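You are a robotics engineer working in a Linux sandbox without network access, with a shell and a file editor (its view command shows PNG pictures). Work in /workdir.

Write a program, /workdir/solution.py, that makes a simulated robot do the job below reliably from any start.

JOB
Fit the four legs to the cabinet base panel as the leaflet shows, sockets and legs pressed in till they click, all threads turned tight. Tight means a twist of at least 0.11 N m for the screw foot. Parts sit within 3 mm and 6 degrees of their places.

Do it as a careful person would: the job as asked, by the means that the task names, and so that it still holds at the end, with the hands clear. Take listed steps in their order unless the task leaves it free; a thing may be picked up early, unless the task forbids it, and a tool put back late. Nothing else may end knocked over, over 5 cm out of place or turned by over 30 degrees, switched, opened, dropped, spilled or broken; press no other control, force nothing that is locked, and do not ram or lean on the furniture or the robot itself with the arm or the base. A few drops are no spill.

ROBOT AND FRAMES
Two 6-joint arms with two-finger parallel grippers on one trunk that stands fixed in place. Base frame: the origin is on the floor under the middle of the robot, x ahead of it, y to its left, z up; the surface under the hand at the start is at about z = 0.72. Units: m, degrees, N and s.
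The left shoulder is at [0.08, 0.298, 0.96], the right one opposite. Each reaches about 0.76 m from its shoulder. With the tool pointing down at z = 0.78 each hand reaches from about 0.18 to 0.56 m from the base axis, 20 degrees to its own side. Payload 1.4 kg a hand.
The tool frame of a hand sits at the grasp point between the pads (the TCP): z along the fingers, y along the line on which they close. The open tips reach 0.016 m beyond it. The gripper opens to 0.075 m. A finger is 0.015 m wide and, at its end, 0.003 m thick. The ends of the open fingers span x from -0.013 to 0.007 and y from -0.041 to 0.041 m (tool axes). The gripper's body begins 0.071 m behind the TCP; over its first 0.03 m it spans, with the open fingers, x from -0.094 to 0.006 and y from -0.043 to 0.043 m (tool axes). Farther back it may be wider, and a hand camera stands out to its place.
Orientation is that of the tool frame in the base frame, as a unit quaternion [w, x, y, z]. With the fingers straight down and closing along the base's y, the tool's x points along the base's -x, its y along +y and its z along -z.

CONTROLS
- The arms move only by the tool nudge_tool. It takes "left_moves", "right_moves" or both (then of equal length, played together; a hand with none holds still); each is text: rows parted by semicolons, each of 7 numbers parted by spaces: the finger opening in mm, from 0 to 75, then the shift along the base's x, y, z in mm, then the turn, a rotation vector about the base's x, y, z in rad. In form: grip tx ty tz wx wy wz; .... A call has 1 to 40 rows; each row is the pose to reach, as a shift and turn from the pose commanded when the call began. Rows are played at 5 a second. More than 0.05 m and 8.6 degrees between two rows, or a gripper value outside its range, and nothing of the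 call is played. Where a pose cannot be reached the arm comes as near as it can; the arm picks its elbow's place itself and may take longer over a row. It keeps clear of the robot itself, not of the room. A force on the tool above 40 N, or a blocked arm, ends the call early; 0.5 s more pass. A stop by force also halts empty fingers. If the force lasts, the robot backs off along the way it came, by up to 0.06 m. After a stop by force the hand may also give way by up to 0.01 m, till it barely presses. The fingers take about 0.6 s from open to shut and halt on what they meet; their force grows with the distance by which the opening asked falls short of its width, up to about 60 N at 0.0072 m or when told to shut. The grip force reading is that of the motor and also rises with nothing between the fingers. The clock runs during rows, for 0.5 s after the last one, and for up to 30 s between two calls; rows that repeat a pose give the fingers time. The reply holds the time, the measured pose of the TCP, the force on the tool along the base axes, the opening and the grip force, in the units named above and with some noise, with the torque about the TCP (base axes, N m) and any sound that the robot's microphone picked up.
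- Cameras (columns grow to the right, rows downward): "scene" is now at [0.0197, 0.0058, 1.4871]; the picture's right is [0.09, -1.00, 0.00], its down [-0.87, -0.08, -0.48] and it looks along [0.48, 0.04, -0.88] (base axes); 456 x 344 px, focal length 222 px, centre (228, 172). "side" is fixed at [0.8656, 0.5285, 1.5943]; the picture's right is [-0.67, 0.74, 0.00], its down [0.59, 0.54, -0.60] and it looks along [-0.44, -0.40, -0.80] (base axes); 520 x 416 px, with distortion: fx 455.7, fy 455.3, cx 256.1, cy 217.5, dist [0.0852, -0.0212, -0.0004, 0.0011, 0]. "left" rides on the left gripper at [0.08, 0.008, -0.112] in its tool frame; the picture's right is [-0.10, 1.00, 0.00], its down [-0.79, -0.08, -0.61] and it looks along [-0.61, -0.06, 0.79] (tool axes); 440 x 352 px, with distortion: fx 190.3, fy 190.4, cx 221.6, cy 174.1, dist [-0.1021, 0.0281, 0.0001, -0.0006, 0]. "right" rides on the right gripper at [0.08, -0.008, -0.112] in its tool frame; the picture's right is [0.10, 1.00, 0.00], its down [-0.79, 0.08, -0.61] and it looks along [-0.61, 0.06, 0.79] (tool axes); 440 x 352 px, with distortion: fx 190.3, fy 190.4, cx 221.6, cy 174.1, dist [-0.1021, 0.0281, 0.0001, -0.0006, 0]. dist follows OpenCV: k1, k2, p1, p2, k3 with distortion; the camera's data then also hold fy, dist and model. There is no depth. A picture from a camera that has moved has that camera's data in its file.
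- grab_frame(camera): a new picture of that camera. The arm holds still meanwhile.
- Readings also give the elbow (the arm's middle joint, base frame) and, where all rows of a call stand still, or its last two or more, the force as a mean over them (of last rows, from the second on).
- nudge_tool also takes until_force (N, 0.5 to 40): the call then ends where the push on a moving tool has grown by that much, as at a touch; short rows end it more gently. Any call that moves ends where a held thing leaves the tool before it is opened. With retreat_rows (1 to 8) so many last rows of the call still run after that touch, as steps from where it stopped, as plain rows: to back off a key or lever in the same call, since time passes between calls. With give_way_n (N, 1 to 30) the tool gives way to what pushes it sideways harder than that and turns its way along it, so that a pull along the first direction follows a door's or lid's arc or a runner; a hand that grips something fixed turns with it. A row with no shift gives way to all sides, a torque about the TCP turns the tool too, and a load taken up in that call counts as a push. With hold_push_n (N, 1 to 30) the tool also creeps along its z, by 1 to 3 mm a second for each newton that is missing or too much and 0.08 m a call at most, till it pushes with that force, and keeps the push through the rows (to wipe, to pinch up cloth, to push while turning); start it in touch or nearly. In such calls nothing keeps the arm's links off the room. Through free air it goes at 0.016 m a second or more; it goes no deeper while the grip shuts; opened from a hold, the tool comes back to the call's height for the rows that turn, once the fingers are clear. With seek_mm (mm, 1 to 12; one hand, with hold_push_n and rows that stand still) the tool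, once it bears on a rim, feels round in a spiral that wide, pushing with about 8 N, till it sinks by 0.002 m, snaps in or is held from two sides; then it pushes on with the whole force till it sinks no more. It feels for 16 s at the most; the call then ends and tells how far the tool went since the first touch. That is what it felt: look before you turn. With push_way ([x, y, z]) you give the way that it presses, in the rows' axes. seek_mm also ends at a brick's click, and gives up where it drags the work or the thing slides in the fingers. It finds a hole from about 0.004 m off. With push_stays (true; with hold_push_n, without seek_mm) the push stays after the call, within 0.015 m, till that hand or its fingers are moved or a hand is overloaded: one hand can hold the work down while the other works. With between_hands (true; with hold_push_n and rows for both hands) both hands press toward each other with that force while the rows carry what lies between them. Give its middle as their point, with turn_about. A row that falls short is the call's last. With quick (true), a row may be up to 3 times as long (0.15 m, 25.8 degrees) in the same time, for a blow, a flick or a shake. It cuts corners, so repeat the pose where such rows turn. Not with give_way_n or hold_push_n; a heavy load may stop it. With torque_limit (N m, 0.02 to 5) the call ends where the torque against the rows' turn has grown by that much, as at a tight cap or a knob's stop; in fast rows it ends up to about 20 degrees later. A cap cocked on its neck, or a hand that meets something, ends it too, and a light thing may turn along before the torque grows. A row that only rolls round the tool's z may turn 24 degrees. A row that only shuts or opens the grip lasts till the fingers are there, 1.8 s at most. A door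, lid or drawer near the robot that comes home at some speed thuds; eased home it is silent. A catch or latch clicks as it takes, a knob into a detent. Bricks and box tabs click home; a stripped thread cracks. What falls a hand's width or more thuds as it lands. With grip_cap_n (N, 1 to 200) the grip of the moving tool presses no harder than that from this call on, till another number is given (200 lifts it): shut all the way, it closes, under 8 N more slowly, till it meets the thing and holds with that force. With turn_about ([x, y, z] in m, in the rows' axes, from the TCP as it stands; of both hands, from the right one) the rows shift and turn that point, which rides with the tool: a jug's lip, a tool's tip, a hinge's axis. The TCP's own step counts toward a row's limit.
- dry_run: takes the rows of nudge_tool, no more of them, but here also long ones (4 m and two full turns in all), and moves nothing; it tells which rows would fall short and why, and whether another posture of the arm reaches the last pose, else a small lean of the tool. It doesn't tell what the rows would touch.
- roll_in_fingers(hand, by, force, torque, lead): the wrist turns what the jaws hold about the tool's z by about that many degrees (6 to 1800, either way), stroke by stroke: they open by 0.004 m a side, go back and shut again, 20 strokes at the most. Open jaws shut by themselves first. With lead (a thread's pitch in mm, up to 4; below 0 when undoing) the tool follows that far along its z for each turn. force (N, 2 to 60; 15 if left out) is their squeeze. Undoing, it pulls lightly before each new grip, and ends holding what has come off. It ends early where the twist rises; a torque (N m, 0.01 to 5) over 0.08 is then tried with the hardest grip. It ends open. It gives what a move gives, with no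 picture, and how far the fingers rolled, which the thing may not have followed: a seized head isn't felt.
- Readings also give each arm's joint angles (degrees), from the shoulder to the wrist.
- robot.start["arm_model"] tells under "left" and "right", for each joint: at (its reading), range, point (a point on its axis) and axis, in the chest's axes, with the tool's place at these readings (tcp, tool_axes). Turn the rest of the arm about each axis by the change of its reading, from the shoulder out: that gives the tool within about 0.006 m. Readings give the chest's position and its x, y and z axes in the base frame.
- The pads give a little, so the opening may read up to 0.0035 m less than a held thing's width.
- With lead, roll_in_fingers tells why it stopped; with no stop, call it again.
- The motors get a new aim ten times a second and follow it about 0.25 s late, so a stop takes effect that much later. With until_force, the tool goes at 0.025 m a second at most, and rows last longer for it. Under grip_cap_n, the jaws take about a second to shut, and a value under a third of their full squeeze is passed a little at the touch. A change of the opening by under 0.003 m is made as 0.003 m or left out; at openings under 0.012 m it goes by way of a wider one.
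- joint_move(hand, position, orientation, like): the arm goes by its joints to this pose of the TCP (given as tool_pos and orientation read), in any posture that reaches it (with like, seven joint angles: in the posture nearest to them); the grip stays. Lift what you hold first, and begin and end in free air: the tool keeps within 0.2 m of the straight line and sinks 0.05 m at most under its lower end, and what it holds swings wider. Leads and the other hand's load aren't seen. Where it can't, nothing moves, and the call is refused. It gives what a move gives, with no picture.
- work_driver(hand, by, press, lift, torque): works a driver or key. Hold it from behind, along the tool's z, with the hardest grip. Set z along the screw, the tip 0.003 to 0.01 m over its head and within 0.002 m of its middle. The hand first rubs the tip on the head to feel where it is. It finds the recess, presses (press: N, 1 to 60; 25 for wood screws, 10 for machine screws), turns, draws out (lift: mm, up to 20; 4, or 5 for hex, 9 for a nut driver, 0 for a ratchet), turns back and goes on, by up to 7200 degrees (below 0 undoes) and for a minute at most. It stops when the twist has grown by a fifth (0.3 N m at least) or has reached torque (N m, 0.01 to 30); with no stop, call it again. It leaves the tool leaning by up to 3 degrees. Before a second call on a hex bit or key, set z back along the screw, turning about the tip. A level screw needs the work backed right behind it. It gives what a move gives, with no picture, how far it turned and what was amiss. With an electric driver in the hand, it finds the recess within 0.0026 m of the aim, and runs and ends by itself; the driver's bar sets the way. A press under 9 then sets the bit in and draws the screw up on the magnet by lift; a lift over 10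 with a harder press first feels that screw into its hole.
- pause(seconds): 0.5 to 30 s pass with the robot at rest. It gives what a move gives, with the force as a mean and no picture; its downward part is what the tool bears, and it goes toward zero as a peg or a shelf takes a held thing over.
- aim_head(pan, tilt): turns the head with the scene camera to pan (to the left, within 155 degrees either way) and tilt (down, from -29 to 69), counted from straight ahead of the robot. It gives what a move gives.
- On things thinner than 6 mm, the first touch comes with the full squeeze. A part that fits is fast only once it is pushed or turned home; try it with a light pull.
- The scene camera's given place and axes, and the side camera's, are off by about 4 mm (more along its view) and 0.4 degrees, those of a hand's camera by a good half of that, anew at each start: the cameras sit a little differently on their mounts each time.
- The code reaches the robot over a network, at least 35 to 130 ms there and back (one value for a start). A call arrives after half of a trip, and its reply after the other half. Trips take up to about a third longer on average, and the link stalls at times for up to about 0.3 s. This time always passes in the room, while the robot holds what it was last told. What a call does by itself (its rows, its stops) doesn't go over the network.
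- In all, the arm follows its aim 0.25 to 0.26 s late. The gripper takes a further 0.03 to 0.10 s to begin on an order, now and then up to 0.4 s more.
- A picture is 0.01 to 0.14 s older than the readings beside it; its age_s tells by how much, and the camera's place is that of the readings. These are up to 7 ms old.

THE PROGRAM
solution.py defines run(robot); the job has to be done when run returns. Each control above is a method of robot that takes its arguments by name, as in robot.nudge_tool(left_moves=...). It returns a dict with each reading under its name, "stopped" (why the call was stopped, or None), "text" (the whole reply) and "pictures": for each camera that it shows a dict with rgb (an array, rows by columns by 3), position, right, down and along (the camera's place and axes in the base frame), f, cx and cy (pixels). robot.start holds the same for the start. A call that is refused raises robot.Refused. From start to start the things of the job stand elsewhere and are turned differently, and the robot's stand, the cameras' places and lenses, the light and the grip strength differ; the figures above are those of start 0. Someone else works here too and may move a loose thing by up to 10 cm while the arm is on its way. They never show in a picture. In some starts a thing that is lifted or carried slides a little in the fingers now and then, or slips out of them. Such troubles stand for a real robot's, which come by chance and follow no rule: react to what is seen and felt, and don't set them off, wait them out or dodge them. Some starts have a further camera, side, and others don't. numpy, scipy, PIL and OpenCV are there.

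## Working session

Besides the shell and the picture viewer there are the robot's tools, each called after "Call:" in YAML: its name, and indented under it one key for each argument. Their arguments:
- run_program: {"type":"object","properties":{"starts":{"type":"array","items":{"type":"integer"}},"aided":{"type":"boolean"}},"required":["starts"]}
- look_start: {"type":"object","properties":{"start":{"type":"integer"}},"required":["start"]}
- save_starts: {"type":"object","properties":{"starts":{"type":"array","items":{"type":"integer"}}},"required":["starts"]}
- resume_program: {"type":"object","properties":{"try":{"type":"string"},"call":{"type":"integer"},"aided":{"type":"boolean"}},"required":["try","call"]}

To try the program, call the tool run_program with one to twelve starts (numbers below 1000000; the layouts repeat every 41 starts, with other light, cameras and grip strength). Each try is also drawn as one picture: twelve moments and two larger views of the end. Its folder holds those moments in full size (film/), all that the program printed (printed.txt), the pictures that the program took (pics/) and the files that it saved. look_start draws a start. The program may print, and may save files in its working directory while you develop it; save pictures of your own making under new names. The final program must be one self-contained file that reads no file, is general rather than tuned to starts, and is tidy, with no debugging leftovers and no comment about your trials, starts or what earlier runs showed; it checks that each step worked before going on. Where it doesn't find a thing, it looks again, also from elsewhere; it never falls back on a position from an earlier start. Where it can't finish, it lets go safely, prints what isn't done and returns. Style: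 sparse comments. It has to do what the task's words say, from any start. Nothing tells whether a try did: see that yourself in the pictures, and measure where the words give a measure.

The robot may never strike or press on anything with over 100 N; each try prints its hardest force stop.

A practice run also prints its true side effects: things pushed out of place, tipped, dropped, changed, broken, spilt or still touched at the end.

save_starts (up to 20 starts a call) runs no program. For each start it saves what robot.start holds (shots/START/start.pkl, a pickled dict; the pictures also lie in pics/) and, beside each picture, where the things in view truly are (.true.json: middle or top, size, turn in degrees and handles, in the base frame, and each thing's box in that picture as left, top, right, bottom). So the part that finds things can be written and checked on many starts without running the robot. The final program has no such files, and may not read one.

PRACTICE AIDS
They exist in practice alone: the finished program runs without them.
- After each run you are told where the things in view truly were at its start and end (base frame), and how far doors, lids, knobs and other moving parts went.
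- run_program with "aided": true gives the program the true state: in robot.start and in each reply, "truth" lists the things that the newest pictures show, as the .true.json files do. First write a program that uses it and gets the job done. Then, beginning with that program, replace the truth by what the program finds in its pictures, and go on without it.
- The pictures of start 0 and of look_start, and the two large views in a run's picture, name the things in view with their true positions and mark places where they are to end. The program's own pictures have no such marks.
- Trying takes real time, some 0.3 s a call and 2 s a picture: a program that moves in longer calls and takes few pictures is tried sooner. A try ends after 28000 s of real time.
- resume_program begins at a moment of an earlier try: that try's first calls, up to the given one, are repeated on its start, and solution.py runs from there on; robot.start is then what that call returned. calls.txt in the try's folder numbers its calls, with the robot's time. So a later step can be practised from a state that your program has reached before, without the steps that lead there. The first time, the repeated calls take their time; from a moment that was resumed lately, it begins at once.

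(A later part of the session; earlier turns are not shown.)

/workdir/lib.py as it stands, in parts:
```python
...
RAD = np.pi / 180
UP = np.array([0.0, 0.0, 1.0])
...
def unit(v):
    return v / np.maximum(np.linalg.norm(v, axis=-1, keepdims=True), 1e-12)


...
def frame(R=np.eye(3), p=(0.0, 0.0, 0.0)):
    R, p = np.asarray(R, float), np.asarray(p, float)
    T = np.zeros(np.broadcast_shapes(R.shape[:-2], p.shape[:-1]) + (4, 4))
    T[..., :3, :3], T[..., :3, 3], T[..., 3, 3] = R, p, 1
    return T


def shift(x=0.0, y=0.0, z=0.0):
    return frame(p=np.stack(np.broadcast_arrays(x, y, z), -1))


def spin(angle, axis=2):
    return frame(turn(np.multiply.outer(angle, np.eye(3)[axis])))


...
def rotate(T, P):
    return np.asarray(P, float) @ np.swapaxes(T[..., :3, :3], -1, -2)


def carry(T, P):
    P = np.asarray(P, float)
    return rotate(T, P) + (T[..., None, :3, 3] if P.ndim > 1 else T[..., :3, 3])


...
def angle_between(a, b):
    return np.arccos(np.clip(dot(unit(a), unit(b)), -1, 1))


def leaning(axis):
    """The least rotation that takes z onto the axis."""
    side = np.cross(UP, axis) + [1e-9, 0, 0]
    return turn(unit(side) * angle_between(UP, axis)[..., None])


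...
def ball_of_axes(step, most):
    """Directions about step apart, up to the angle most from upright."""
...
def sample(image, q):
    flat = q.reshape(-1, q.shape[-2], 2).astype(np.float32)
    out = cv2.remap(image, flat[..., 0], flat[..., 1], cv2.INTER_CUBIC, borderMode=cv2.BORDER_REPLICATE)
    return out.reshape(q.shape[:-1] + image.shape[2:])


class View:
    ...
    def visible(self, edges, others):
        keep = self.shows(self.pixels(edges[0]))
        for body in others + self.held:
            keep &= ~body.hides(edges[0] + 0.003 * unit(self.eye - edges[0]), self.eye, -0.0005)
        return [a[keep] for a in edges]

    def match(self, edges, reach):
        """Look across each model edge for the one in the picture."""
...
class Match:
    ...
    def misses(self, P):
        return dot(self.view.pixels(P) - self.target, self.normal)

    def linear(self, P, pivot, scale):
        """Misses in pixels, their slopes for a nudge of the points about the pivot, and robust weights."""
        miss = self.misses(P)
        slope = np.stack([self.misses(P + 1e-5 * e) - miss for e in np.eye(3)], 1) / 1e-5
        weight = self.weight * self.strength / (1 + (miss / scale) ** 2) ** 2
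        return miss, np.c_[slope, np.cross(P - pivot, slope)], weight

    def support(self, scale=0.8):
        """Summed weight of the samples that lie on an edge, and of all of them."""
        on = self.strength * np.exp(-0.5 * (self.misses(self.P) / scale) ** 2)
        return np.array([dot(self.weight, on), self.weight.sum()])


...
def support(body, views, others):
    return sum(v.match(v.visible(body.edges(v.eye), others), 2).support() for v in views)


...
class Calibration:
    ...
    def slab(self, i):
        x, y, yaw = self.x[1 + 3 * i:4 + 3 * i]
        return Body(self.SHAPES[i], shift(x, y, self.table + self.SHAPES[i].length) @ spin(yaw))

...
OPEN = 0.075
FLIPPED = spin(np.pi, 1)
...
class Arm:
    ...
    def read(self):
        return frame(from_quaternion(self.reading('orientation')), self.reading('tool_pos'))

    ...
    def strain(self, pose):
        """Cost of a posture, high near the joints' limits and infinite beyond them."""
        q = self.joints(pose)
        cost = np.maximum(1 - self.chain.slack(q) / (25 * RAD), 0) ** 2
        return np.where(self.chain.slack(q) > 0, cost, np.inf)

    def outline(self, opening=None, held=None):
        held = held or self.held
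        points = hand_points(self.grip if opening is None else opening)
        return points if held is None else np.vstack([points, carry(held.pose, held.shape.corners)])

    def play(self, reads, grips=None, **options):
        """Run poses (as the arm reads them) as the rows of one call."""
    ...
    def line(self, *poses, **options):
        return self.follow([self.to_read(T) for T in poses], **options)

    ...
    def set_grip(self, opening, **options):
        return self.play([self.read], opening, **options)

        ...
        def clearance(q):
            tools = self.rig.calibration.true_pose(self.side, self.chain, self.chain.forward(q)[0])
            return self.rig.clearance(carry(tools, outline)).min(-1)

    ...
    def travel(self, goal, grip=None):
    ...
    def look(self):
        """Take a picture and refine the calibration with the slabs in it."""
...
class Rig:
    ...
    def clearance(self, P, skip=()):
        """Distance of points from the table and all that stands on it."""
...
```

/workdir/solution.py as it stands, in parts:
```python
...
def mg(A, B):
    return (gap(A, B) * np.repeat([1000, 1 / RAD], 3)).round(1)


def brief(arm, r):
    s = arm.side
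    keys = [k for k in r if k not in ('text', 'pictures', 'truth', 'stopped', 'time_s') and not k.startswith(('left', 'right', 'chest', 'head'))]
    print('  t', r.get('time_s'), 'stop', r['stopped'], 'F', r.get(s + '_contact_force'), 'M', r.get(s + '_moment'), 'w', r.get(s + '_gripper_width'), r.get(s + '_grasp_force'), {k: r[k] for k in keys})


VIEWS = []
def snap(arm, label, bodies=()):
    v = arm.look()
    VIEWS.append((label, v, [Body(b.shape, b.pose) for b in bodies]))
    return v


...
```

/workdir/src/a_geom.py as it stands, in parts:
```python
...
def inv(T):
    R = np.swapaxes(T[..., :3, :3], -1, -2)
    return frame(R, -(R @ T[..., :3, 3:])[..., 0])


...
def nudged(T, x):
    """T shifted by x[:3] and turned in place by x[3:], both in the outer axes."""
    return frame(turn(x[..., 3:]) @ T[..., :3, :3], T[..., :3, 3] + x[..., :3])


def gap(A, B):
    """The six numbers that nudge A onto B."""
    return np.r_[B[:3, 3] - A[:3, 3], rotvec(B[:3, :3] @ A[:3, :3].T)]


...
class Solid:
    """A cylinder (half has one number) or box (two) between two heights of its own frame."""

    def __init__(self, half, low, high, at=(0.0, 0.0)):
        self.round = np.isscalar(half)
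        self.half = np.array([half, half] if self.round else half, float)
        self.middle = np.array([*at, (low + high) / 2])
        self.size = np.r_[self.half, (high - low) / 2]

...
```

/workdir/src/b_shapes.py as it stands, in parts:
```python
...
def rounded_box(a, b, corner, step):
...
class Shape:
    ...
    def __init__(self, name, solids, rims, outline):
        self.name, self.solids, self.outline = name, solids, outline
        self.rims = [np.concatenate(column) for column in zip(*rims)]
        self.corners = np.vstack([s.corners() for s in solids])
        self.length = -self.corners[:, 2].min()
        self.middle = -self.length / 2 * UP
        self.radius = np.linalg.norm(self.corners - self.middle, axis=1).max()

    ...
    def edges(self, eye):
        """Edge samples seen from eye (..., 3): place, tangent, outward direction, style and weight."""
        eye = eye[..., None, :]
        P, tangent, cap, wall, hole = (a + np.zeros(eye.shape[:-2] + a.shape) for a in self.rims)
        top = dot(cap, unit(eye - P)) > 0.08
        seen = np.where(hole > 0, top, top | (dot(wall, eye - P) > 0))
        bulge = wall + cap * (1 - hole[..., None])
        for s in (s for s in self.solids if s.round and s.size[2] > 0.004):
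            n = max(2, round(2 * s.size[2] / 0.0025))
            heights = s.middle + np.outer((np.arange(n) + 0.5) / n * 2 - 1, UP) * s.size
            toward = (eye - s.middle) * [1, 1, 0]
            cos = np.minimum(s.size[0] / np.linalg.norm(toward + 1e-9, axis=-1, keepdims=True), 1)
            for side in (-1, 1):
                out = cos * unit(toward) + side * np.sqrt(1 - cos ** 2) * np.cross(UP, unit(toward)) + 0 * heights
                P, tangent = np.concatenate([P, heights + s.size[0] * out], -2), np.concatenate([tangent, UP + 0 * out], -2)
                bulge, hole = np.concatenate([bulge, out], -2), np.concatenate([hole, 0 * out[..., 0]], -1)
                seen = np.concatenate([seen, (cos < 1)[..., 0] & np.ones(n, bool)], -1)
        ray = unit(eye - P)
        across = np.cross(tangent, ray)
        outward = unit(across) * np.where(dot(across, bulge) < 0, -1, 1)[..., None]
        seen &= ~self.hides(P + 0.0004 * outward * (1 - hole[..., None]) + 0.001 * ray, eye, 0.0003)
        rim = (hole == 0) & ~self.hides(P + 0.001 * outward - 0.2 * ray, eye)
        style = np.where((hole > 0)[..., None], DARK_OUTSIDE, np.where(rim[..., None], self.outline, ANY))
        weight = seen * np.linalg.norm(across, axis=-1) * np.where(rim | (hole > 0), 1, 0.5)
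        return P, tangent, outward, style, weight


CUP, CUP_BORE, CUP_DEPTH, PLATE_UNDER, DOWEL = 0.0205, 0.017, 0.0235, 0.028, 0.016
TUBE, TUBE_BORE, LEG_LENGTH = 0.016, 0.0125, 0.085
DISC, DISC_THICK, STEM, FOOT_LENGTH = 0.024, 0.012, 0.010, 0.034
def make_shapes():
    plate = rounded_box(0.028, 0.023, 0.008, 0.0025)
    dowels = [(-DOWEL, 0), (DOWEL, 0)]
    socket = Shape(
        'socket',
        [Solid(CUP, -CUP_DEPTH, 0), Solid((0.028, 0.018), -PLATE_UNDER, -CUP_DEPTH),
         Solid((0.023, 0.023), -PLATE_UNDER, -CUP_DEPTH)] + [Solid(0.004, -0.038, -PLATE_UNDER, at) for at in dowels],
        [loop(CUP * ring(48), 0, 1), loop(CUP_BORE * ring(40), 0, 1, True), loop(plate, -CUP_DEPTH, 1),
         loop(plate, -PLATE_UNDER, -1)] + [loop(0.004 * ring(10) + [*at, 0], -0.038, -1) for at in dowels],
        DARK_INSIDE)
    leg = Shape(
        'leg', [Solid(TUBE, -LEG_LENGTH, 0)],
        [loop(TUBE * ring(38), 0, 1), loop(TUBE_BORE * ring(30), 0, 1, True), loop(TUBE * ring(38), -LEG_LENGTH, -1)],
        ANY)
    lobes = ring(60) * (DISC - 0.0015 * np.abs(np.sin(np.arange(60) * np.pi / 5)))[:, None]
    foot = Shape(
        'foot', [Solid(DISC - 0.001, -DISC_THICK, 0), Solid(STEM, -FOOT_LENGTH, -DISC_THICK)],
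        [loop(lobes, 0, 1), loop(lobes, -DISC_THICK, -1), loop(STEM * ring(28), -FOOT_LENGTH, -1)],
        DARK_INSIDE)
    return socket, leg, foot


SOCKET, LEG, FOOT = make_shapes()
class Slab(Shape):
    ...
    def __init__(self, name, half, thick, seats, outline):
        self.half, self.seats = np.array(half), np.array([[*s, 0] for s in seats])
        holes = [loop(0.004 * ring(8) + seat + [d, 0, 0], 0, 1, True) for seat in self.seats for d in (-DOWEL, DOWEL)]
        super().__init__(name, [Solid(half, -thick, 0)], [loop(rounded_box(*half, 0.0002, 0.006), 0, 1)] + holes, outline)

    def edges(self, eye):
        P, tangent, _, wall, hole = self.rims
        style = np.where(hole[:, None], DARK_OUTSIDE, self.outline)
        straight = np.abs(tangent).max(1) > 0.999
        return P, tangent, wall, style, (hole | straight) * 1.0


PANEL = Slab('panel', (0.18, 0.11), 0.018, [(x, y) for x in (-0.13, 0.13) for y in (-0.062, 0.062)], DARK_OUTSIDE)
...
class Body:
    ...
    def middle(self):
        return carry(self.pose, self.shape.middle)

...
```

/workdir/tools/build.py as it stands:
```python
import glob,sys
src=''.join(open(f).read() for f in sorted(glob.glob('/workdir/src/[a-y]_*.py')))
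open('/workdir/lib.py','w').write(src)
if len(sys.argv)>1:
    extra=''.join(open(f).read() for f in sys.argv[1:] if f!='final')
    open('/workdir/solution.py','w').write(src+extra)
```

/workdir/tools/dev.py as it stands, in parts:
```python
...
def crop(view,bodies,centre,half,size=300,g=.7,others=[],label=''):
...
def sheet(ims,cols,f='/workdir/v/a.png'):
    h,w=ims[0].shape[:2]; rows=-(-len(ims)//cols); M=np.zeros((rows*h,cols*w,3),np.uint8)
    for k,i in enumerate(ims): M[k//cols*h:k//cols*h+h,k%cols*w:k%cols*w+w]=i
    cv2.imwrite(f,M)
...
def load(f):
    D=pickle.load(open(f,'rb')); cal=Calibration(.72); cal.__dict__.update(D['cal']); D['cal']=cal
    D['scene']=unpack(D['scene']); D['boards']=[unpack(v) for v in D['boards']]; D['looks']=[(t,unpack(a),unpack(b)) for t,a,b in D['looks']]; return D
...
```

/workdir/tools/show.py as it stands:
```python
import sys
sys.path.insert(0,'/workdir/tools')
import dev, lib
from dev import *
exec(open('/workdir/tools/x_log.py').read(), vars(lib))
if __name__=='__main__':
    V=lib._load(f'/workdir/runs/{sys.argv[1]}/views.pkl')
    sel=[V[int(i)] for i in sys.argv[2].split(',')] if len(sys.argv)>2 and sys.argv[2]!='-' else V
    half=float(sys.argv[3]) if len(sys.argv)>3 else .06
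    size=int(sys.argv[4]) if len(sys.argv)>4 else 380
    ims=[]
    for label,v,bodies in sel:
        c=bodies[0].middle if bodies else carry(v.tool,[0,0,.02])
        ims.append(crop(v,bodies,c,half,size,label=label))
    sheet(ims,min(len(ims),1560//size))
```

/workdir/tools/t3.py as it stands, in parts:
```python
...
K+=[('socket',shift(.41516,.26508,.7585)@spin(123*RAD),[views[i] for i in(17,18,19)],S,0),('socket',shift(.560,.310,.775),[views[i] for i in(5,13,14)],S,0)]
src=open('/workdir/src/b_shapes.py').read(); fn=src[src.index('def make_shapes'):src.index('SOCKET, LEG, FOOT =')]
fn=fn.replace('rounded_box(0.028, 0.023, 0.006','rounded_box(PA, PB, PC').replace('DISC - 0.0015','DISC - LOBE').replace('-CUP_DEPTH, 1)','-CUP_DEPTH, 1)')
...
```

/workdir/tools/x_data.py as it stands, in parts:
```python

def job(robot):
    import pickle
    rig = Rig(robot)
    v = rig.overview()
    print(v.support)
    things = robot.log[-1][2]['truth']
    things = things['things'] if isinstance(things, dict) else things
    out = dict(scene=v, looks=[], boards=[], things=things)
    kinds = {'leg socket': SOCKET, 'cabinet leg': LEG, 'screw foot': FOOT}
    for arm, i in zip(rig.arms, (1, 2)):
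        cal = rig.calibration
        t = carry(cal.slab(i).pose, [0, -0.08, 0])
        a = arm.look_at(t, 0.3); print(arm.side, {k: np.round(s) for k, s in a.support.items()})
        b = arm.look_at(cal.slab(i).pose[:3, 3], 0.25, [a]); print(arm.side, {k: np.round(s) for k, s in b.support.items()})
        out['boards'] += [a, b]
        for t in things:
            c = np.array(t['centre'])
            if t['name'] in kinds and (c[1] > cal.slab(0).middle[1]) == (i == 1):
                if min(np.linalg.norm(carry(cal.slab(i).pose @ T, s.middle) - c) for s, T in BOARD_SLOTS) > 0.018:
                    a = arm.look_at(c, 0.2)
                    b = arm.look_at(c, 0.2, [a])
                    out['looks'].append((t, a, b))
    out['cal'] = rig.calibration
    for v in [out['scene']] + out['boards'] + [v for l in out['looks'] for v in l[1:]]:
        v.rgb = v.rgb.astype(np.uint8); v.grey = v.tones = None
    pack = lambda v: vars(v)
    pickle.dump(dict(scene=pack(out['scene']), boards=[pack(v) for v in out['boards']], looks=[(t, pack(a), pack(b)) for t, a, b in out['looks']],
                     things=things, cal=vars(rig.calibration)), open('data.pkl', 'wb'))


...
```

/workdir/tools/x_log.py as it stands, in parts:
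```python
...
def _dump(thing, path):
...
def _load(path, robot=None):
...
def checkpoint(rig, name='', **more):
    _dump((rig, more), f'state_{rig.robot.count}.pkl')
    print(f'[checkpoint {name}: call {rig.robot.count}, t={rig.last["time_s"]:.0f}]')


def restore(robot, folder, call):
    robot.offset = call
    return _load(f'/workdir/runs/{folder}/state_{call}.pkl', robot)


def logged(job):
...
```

View /workdir/v/a.png

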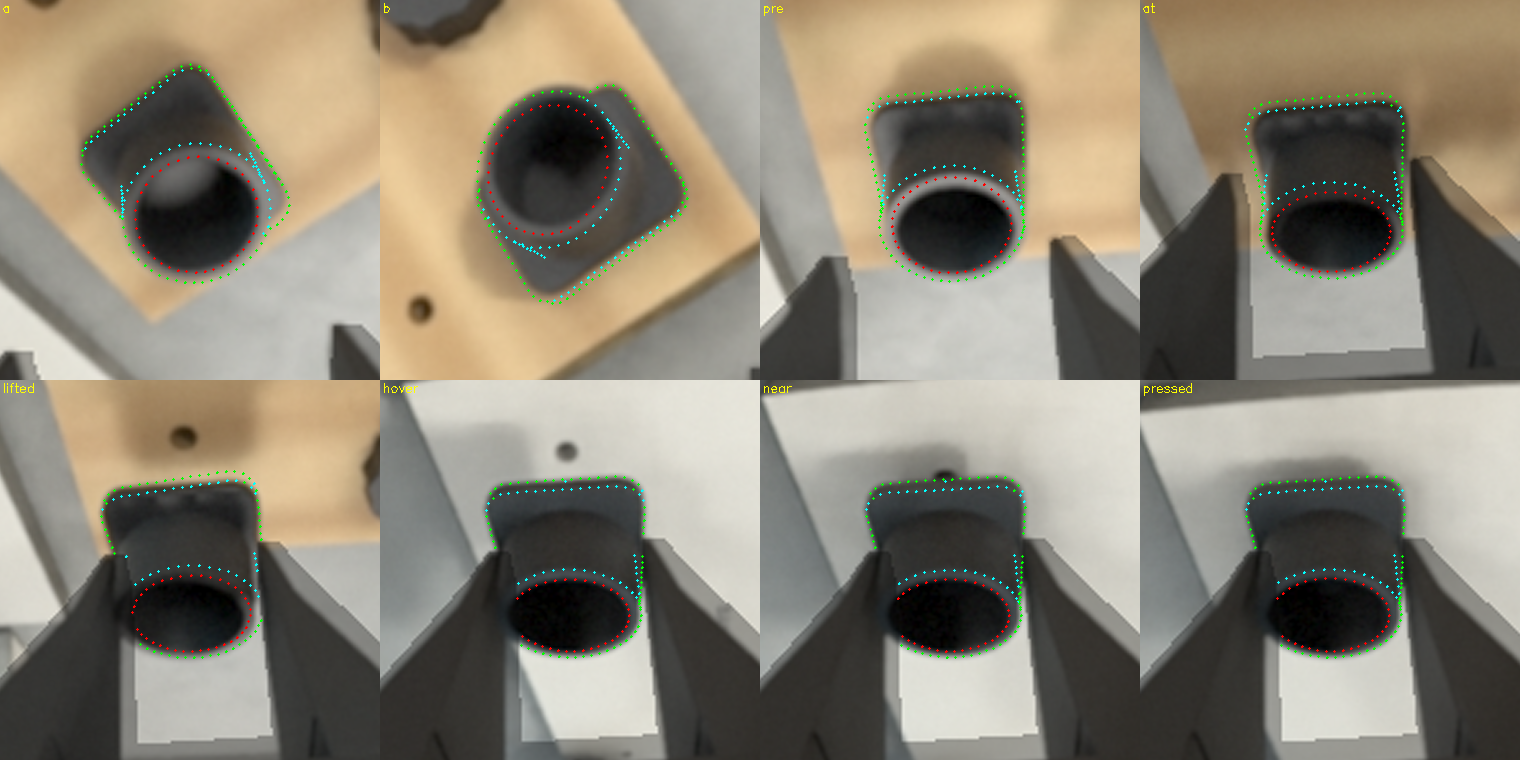

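```bash
cd /workdir; python3 - <<'E'
s=open('tools/x_exp.py').read()
head=s[:s.index('def job(robot):')]
open('tools/x_help.py','w').write(head+'''
def close_views(arm, target, n=3, distance=0.11, lean=68, label='close'):
    out = []
    axes = leaning(ball_of_axes(10 * RAD, 70 * RAD))[:, None]
    for k in range(n):
        tools = (frame(axes) @ spin(np.arange(0, 360, 15) * RAD) @ FLIPPED).reshape(-1, 4, 4)
        sight = rotate(tools @ arm.mount, unit(np.array([0, -0.5, 1])))
        tools[:, :3, 3] = target - distance * sight - rotate(tools, arm.mount[:3, 3])
        cost = arm.strain(tools) + ((angle_between(sight, -UP) - lean * RAD) / (10 * RAD)) ** 2
        for view in out:
            cost += 6 * np.maximum(1 - angle_between(sight, target - view.eye) / (50 * RAD), 0)
        best = np.argsort(cost)[:400]
        room = arm.rig.clearance(carry(tools[best], arm.outline())).min(1)
        cost = np.where(room > 0.012, cost[best], np.inf)
        if not np.isfinite(cost.min()):
            print('no view'); break
        arm.travel(tools[best[cost.argmin()]])
        v = arm.look(); out.append(v)
        print('view lean', angle_between(target - v.eye, -UP) / RAD, {k: np.round(x) for k, x in v.support.items()})
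        VIEWS.append((label, v, [p for p in arm.rig.parts if np.linalg.norm((p.middle - target)[:2]) < 0.02]))
    return out


def experiment(job):
    def wrapped(robot):
        try:
            job(robot)
        finally:
            _dump(VIEWS, 'views.pkl')
    return logged(wrapped)
''')
E
cat > tools/x_exp.py <<'E'


def job(robot):
    print([k for k in robot.start])
    rig, more = restore(robot, '007_start0', 31)
    local, cal, arm = more['local'], rig.calibration, rig.arms[0]
    arm.line(shift(0, -0.0035, 0.004) @ arm.pose, step=0.002)
    snap(arm, 'moved')
    r = arm.play([arm.read] * 3, hold_push_n=30, seek_mm=4, push_way=[0, 0, -1])
    print([l for l in r['text'].split('\n') if not l.startswith(('right', 'chest', 'head'))])
    print('miss', mg(cal.slab(0).pose @ local, arm.pose @ arm.held.pose))
    snap(arm, 'pressed')
    r = arm.play([shift(z=-0.002 * k) @ arm.read for k in range(1, 8)], until_force=35)
    print([l for l in r['text'].split('\n') if not l.startswith(('right', 'chest', 'head'))])
    print('miss', mg(cal.slab(0).pose @ local, arm.pose @ arm.held.pose))
    snap(arm, 'pressed')
    brief(arm, arm.set_grip(0.06))
    arm.held = None
    part = Body(SOCKET, cal.slab(0).pose @ local)
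    rig.parts.append(part)
    snap(arm, 'open', [part])
    arm.line(shift(z=0.05) @ arm.pose, step=0.012)
    arm.set_grip(OPEN)
    rig.parts.append(Body(SOCKET, shift(0.449, -0.081, 0.776) @ spin(128 * RAD)))
    checkpoint(rig, 'socket in', local=local)
    close_views(arm, part.middle + 0.005 * UP, 4)
    close_views(arm, part.middle + 0.005 * UP, 2, 0.15, 15)


run = experiment(job)
E
python3 tools/build.py tools/x_log.py tools/x_help.py tools/x_exp.py; python3 -c "import solution"
```

```text
(no output)
```

Call:
resume_program:
  try: "runs/007_start0"
  call: 31
  aided: true

```text
start 0: the program ran to its end; ended at 106 s after 24 calls; force stops 0; side effects: none; picture: runs/008_start0/film.png
truly, at the start (base frame, m): cabinet base panel middle [0.54, 0.05, 0.729], turned -90.0 degrees; leg socket middle [0.409, 0.262, 0.739], turned 123.0 degrees; leg socket middle [0.555, 0.307, 0.756], turned 0.0 degrees; leg socket middle [0.59, -0.205, 0.756], turned 177.0 degrees; leg socket middle [0.449, -0.081, 0.757], turned 128.0 degrees; cabinet leg middle [0.475, 0.483, 0.767], turned 0.0 degrees; cabinet leg middle [0.555, 0.483, 0.767], turned 0.0 degrees; cabinet leg middle [0.581, -0.381, 0.767], turned 177.0 degrees; cabinet leg middle [0.501, -0.377, 0.767], turned 177.0 degrees; screw foot middle [0.475, 0.395, 0.744], turned 0.0 degrees; screw foot middle [0.555, 0.395, 0.744], turned 0.0 degrees; screw foot middle [0.586, -0.293, 0.744], turned 177.0 degrees; screw foot middle [0.506, -0.289, 0.744], turned 177.0 degrees; pine parts board middle [0.515, 0.395, 0.733], turned 0.0 degrees; brown parts board middle [0.546, -0.291, 0.733], turned 177.0 degrees
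truly, at the end (base frame, m): cabinet base panel middle [0.54, 0.05, 0.729], turned -90.0 degrees; leg socket middle [0.409, 0.262, 0.739], turned 122.0 degrees; leg socket middle [0.478, 0.18, 0.747], turned -89.0 degrees; leg socket middle [0.59, -0.205, 0.756], turned 177.0 degrees; leg socket middle [0.449, -0.081, 0.757], turned 128.0 degrees; cabinet leg middle [0.475, 0.482, 0.767], turned 0.0 degrees; cabinet leg middle [0.555, 0.482, 0.767], turned 0.0 degrees; cabinet leg middle [0.581, -0.381, 0.767], turned 177.0 degrees; cabinet leg middle [0.501, -0.377, 0.767], turned 177.0 degrees; screw foot middle [0.475, 0.394, 0.744], turned 0.0 degrees; screw foot middle [0.555, 0.394, 0.744], turned 0.0 degrees; screw foot middle [0.586, -0.293, 0.744], turned 177.0 degrees; screw foot middle [0.506, -0.289, 0.744], turned 177.0 degrees; pine parts board middle [0.515, 0.393, 0.733], turned 0.0 degrees; cabinet leaflet middle [0.781, -0.022, 0.853], turned -88.0 degrees; brown parts board middle [0.546, -0.291, 0.733], turned 177.0 degrees
['stopped', 'text', 'time_s', 'left_tool_pos', 'left_orientation', 'left_contact_force', 'left_moment', 'left_gripper_width', 'left_grasp_force', 'left_joint angles', 'left_elbow', 'right_tool_pos', 'right_orientation', 'right_contact_force', 'right_moment', 'right_gripper_width', 'right_grasp_force', 'right_joint angles', 'right_elbow', 'chest position', 'chest axes', 'head pan, tilt', 'taken', 'truth', 'pictures', 'arm_model']
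['time_s: 72.4', 'left_tool_pos: [0.4748, 0.1864, 0.7554]', 'left_orientation: [0.055, 0.675, 0.728, -0.108]', 'left_contact_force: [7.7, -1.8, 3.9]', 'left_mean force: [-1.27, 1.12, 10.25]', 'left_moment: [0.02, 0.76, -0.04]', 'left_gripper_width: 0.0448', 'left_grasp_force: 59.2', 'left_joint angles: [15.4, 51.3, 0.0, 82.0, 46.9, 76.1, -70.4]', 'left_elbow: [0.278, 0.24, 1.1252]', "left joints allow a turn about the tool's z of: [40.0, -190.0]", 'the left tool went since the first touch: [-0.0018, -0.0029, -0.0109]', 'heard: snap', 'stopped in row 3 (left hand): it sank and bears again, or is held from two sides; the commanded pose is now the measured one']
miss [-1.8 -4.  -3.2  1.5 -0.   0.2]
['time_s: 74.5', 'left_tool_pos: [0.4741, 0.1863, 0.7529]', 'left_orientation: [0.054, 0.675, 0.727, -0.109]', 'left_contact_force: [-0.9, 1.5, 23.7]', 'left_moment: [-0.15, -0.03, -0.17]', 'left_gripper_width: 0.0448', 'left_grasp_force: 60.1', 'left_joint angles: [15.4, 51.6, 0.0, 82.1, 46.6, 76.1, -70.4]', 'left_elbow: [0.2787, 0.2401, 1.124]', "left joints allow a turn about the tool's z of: [40.0, -190.0]"]
miss [-2.  -3.9 -6.1  1.5  0.2  0.1]
  t 75.5 stop None F [-4.7, 1.5, 23.5] M [0.03, -0.94, -0.06] w 0.0592 0.1 {}
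[checkpoint socket in: call 41, t=78]
view lean 67.6518315234081 {0: array([56., 63.]), 1: array([60., 69.])}
view lean 70.41345721342921 {0: array([156., 183.]), 2: array([27., 86.])}
view lean 69.39607173716855 {0: array([153., 187.]), 2: array([ 35., 139.])}
view lean 60.333243524987736 {0: array([57., 60.]), 1: array([118., 136.])}
view lean 15.530345535914195 {0: array([85., 87.]), 1: array([47., 67.])}
view lean 21.206733636886398 {0: array([52., 56.]), 1: array([10., 15.])}
```

```bash
cd /workdir; python3 tools/show.py 008_start0 - 0.045 500
```

```text
(no output)
```

View /workdir/v/a.png

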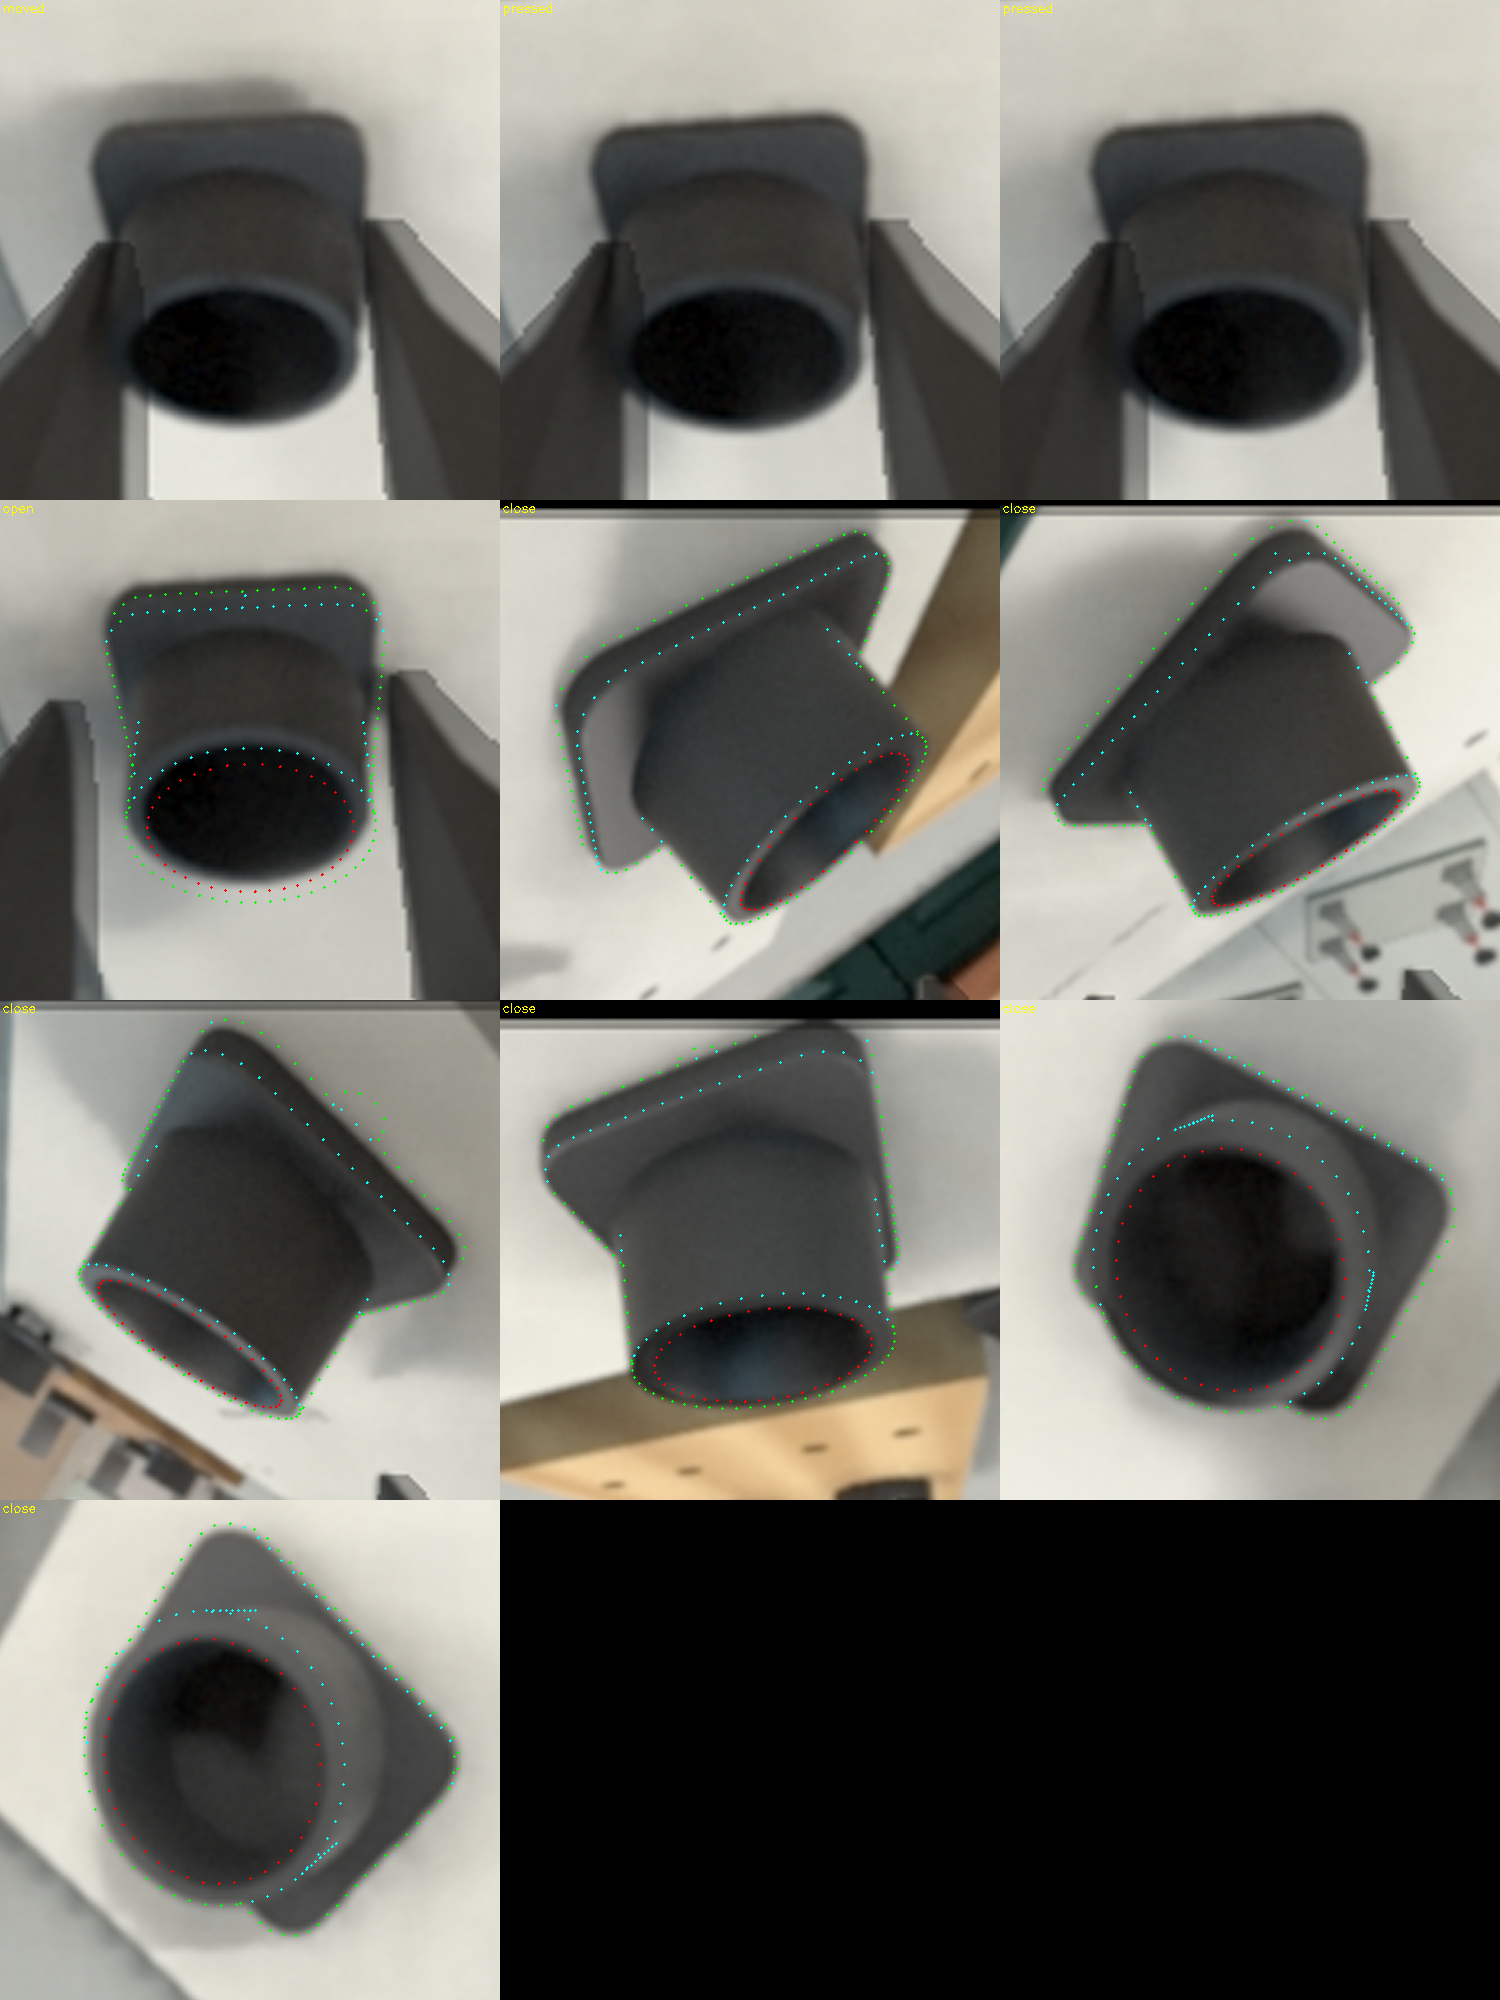

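```bash
cd /workdir; cat > tools/t4.py <<'E'
from show import *
V=lib._load('/workdir/runs/008_start0/views.pkl')
log=pickle.load(open('/workdir/runs/008_start0/log.pkl','rb'))
print([ (k,v) for k,v in log[3][2].items() if k not in('text','truth') and not k.startswith(('right','left_j'))])
for label,v,b in V[4:]:
    P,t,o,st,w=v.visible(b[0].edges(v.eye),[])
    m=v.match((P,t,o,st,w),3)
    off=np.arange(-4,4.01,.5)
    prof=sample(v.grey,m.target[:,None]+m.normal[:,None]*off[:,None])
    k=(st[:,0]>0)&(prof[:,-1]>150)&(prof[:,0]<90)
    p=prof[k]; p=(p-p[:,:1])/(p[:,-1:]-p[:,:1])
    print(k.sum(),prof[k].mean(0)[[0,-1]],(p.mean(0)*100).round(), 'miss',np.median(m.misses(P)[k]).round(2))
E
cd tools; python3 t4.py
```

```text
[('stopped', 'stopped in row 3 (left hand): it sank and bears again, or is held from two sides; the commanded pose is now the measured one'), ('time_s', 72.4), ('left_tool_pos', [0.4748, 0.1864, 0.7554]), ('left_orientation', [0.055, 0.675, 0.728, -0.108]), ('left_contact_force', [7.7, -1.8, 3.9]), ('left_mean force', [-1.27, 1.12, 10.25]), ('left_moment', [0.02, 0.76, -0.04]), ('left_gripper_width', 0.0448), ('left_grasp_force', 59.2), ('left_elbow', [0.278, 0.24, 1.1252]), ("left joints allow a turn about the tool's z of", [40.0, -190.0]), ('the left tool went since the first touch', [-0.0018, -0.0029, -0.0109]), ('chest position', [-0.0, -0.0, 0.96]), ('chest axes', [[1.0, 0.0, 0.0], [0.0, 1.0, 0.0], [0.0, 0.0, 1.0]]), ('head pan, tilt', [0.0, 59.9]), ('heard', 'snap'), ('stopped in row 3 (left hand)', 'it sank and bears again, or is held from two sides; the commanded pose is now the measured one'), ('pictures', {})]
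52 [ 54.14 184.51] [  0.  -2.  -3.  -3.  -3.   1.  10.  25.  45.  64.  79.  90.  95.  97.  99.  99. 100.] miss 0.57
53 [ 44.08 186.84] [  0.  -1.  -2.  -1.   1.   6.  16.  31.  49.  68.  83.  93.  98. 100. 100. 100. 100.] miss 0.65
52 [ 50.4  192.97] [  0.   1.   3.   4.   6.  10.  19.  34.  51.  69.  83.  93.  98. 100. 100. 100. 100.] miss 0.41
30 [ 43.44 182.63] [  0.   1.   1.   2.   2.   6.  15.  29.  47.  64.  78.  88.  94.  96.  98.  99. 100.] miss -0.31
32 [ 38.66 177.55] [  0.   1.   2.   2.   3.   6.  14.  28.  46.  63.  77.  87.  93.  95.  97.  98. 100.] miss -0.1
70 [ 49.02 183.76] [  0.   1.   2.   2.   3.   6.  15.  29.  47.  65.  79.  89.  94.  97.  98.  99. 100.] miss 0.65
```

```bash
cd /workdir; python3 - <<'E'
s=open('src/a_geom.py').read()
s=s.replace("""    def __init__(self, half, low, high, at=(0.0, 0.0)):
        self.round = np.isscalar(half)
""","""    def __init__(self, half, low, high, at=(0.0, 0.0), flare=0.0):
        self.round, self.flare = np.isscalar(half), flare
""")
open('src/a_geom.py','w').write(s)
s=open('src/b_shapes.py').read()
s=s.replace("""                P, tangent = np.concatenate([P, heights + s.size[0] * out], -2), np.concatenate([tangent, UP + 0 * out], -2)
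""","""                flank = heights + (s.size[0] + s.flare * (s.middle[2] + s.size[2] - heights[:, 2:])) * out
                P, tangent = np.concatenate([P, flank], -2), np.concatenate([tangent, UP - s.flare * out], -2)
""")
s=s.replace("CUP, CUP_BORE, CUP_DEPTH, PLATE_UNDER, DOWEL = 0.0205, 0.017, 0.0235, 0.028, 0.016","CUP, CUP_BORE, CUP_DEPTH, PLATE_UNDER, DOWEL = 0.0205, 0.017, 0.0235, 0.028, 0.016\nFLARE, PA, PB, PC = 0.05, 0.028, 0.023, 0.008")
s=s.replace("rounded_box(0.028, 0.023, 0.008, 0.0025)","rounded_box(PA, PB, PC, 0.0025)").replace("[Solid(CUP, -CUP_DEPTH, 0),","[Solid(CUP, -CUP_DEPTH, 0, flare=FLARE),")
open('src/b_shapes.py','w').write(s)
E
python3 tools/build.py
cat > tools/fitdims.py <<'E'
from show import *
def fit_dims(groups, which, names, prior_pose=(0.001,0.5*RAD), iters=6):
    """groups: list of (pose, views, others). Each view gets its own small pose correction."""
    items=[[pose,pose,v,others] for pose,views,others in groups for v in views]
    for it in range(iters):
        shape=lib.make_shapes()[which]
        n=len(names); N=n+6*len(items); H=np.eye(N)*1e-6; g=np.zeros(N); tot=np.zeros(2)
        variants=[]
        for k in names:
            vars(lib)[k]+=1e-7; variants.append(lib.make_shapes()[which]); vars(lib)[k]-=1e-7
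        for i,(p0,pose,v,others) in enumerate(items):
            eye=carry(inv(pose),v.eye)
            P,t,o,st,w=shape.edges(eye)
            E=[carry(pose,P),rotate(pose,t),rotate(pose,o),st,w,np.arange(len(P))]
            E=v.visible([a[w>0.1] for a in E],others)
            m=v.match(E[:5],3 if it<3 else 2); idx=E[5]
            miss,J,wt=m.linear(m.P,pose[:3,3],1.2 if it<3 else .7)
            D=np.stack([(m.misses(carry(pose,s.edges(eye)[0][idx]))-miss)/1e-7 for s in variants],1)
            A=np.zeros((len(miss),N)); A[:,:n]=D; A[:,n+6*i:n+6*i+6]=J
            H+=A.T@(A*wt[:,None])/.5**2; g+=A.T@(wt*miss)/.5**2
            pr=1/np.repeat(prior_pose,3)**2; k=np.arange(n+6*i,n+6*i+6)
            H[k,k]+=pr; g[k]+=pr*gap(p0,pose); tot+=m.support()
        H[np.arange(n),np.arange(n)]+=[1/(0.1 if 'FLARE' in k else .002)**2 for k in names]
        d=-np.linalg.solve(H,g)
        for k,x in zip(names,d): vars(lib)[k]+=x
        for i,item in enumerate(items): item[1]=nudged(item[1],d[n+6*i:n+6*i+6])
        print(it,(tot[0]/tot[1]).round(3),{k:round(float(vars(lib)[k])*1000,2) for k in names})
    print('sd',np.sqrt(np.diag(np.linalg.inv(H))[:n])*1000)
    for p0,pose,v,o in items: print((gap(p0,pose)*np.repeat([1000,1/RAD],3)).round(1))
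    return lib.make_shapes()[which],items
E
cat > tools/t5.py <<'E'
from fitdims import *
V=lib._load('/workdir/runs/008_start0/views.pkl')
W=lib._load('/workdir/runs/007_start0/views.pkl')
pose=V[4][2][0].pose
slab=Body(PANEL,pose@shift(z=-0.028))
shape,items=fit_dims([(pose,[v for l,v,b in V[4:]],[slab])],0,['CUP','FLARE','CUP_BORE','CUP_DEPTH','PLATE_UNDER','PA','PB','PC'])
sheet([crop(v,[Body(shape,p)],carry(p,shape.middle),.045,500,others=o) for p0,p,v,o in items],3)
E
cd tools; python3 t5.py
```

```text
0 0.613 {'CUP': 20.31, 'FLARE': 41.37, 'CUP_BORE': 17.22, 'CUP_DEPTH': 23.53, 'PLATE_UNDER': 27.47, 'PA': 27.83, 'PB': 22.85, 'PC': 8.24}
1 0.815 {'CUP': 20.26, 'FLARE': 34.91, 'CUP_BORE': 17.33, 'CUP_DEPTH': 23.56, 'PLATE_UNDER': 27.5, 'PA': 27.75, 'PB': 22.8, 'PC': 8.19}
2 0.839 {'CUP': 20.25, 'FLARE': 32.08, 'CUP_BORE': 17.37, 'CUP_DEPTH': 23.57, 'PLATE_UNDER': 27.52, 'PA': 27.73, 'PB': 22.79, 'PC': 8.17}
3 0.843 {'CUP': 20.25, 'FLARE': 29.58, 'CUP_BORE': 17.39, 'CUP_DEPTH': 23.57, 'PLATE_UNDER': 27.51, 'PA': 27.73, 'PB': 22.78, 'PC': 8.15}
4 0.843 {'CUP': 20.25, 'FLARE': 28.3, 'CUP_BORE': 17.4, 'CUP_DEPTH': 23.57, 'PLATE_UNDER': 27.51, 'PA': 27.72, 'PB': 22.78, 'PC': 8.15}
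5 0.842 {'CUP': 20.26, 'FLARE': 27.59, 'CUP_BORE': 17.4, 'CUP_DEPTH': 23.58, 'PLATE_UNDER': 27.52, 'PA': 27.72, 'PB': 22.78, 'PC': 8.15}
sd [0.08 4.94 0.07 0.1  0.11 0.1  0.09 0.16]
[-0.7  0.1  0.3 -0.   0.1  0.5]
[ 0.3 -0.2 -0.  -0.  -0.   0.5]
[-0.1 -0.5 -0.1  0.2 -0.1  0.3]
[ 0.2 -0.8  0.3 -0.  -0.   0.6]
[ 0.2 -0.6 -0.2 -0.  -0.1  0.6]
[ 0.  -0.6 -0.2  0.3  0.2  0.3]
```

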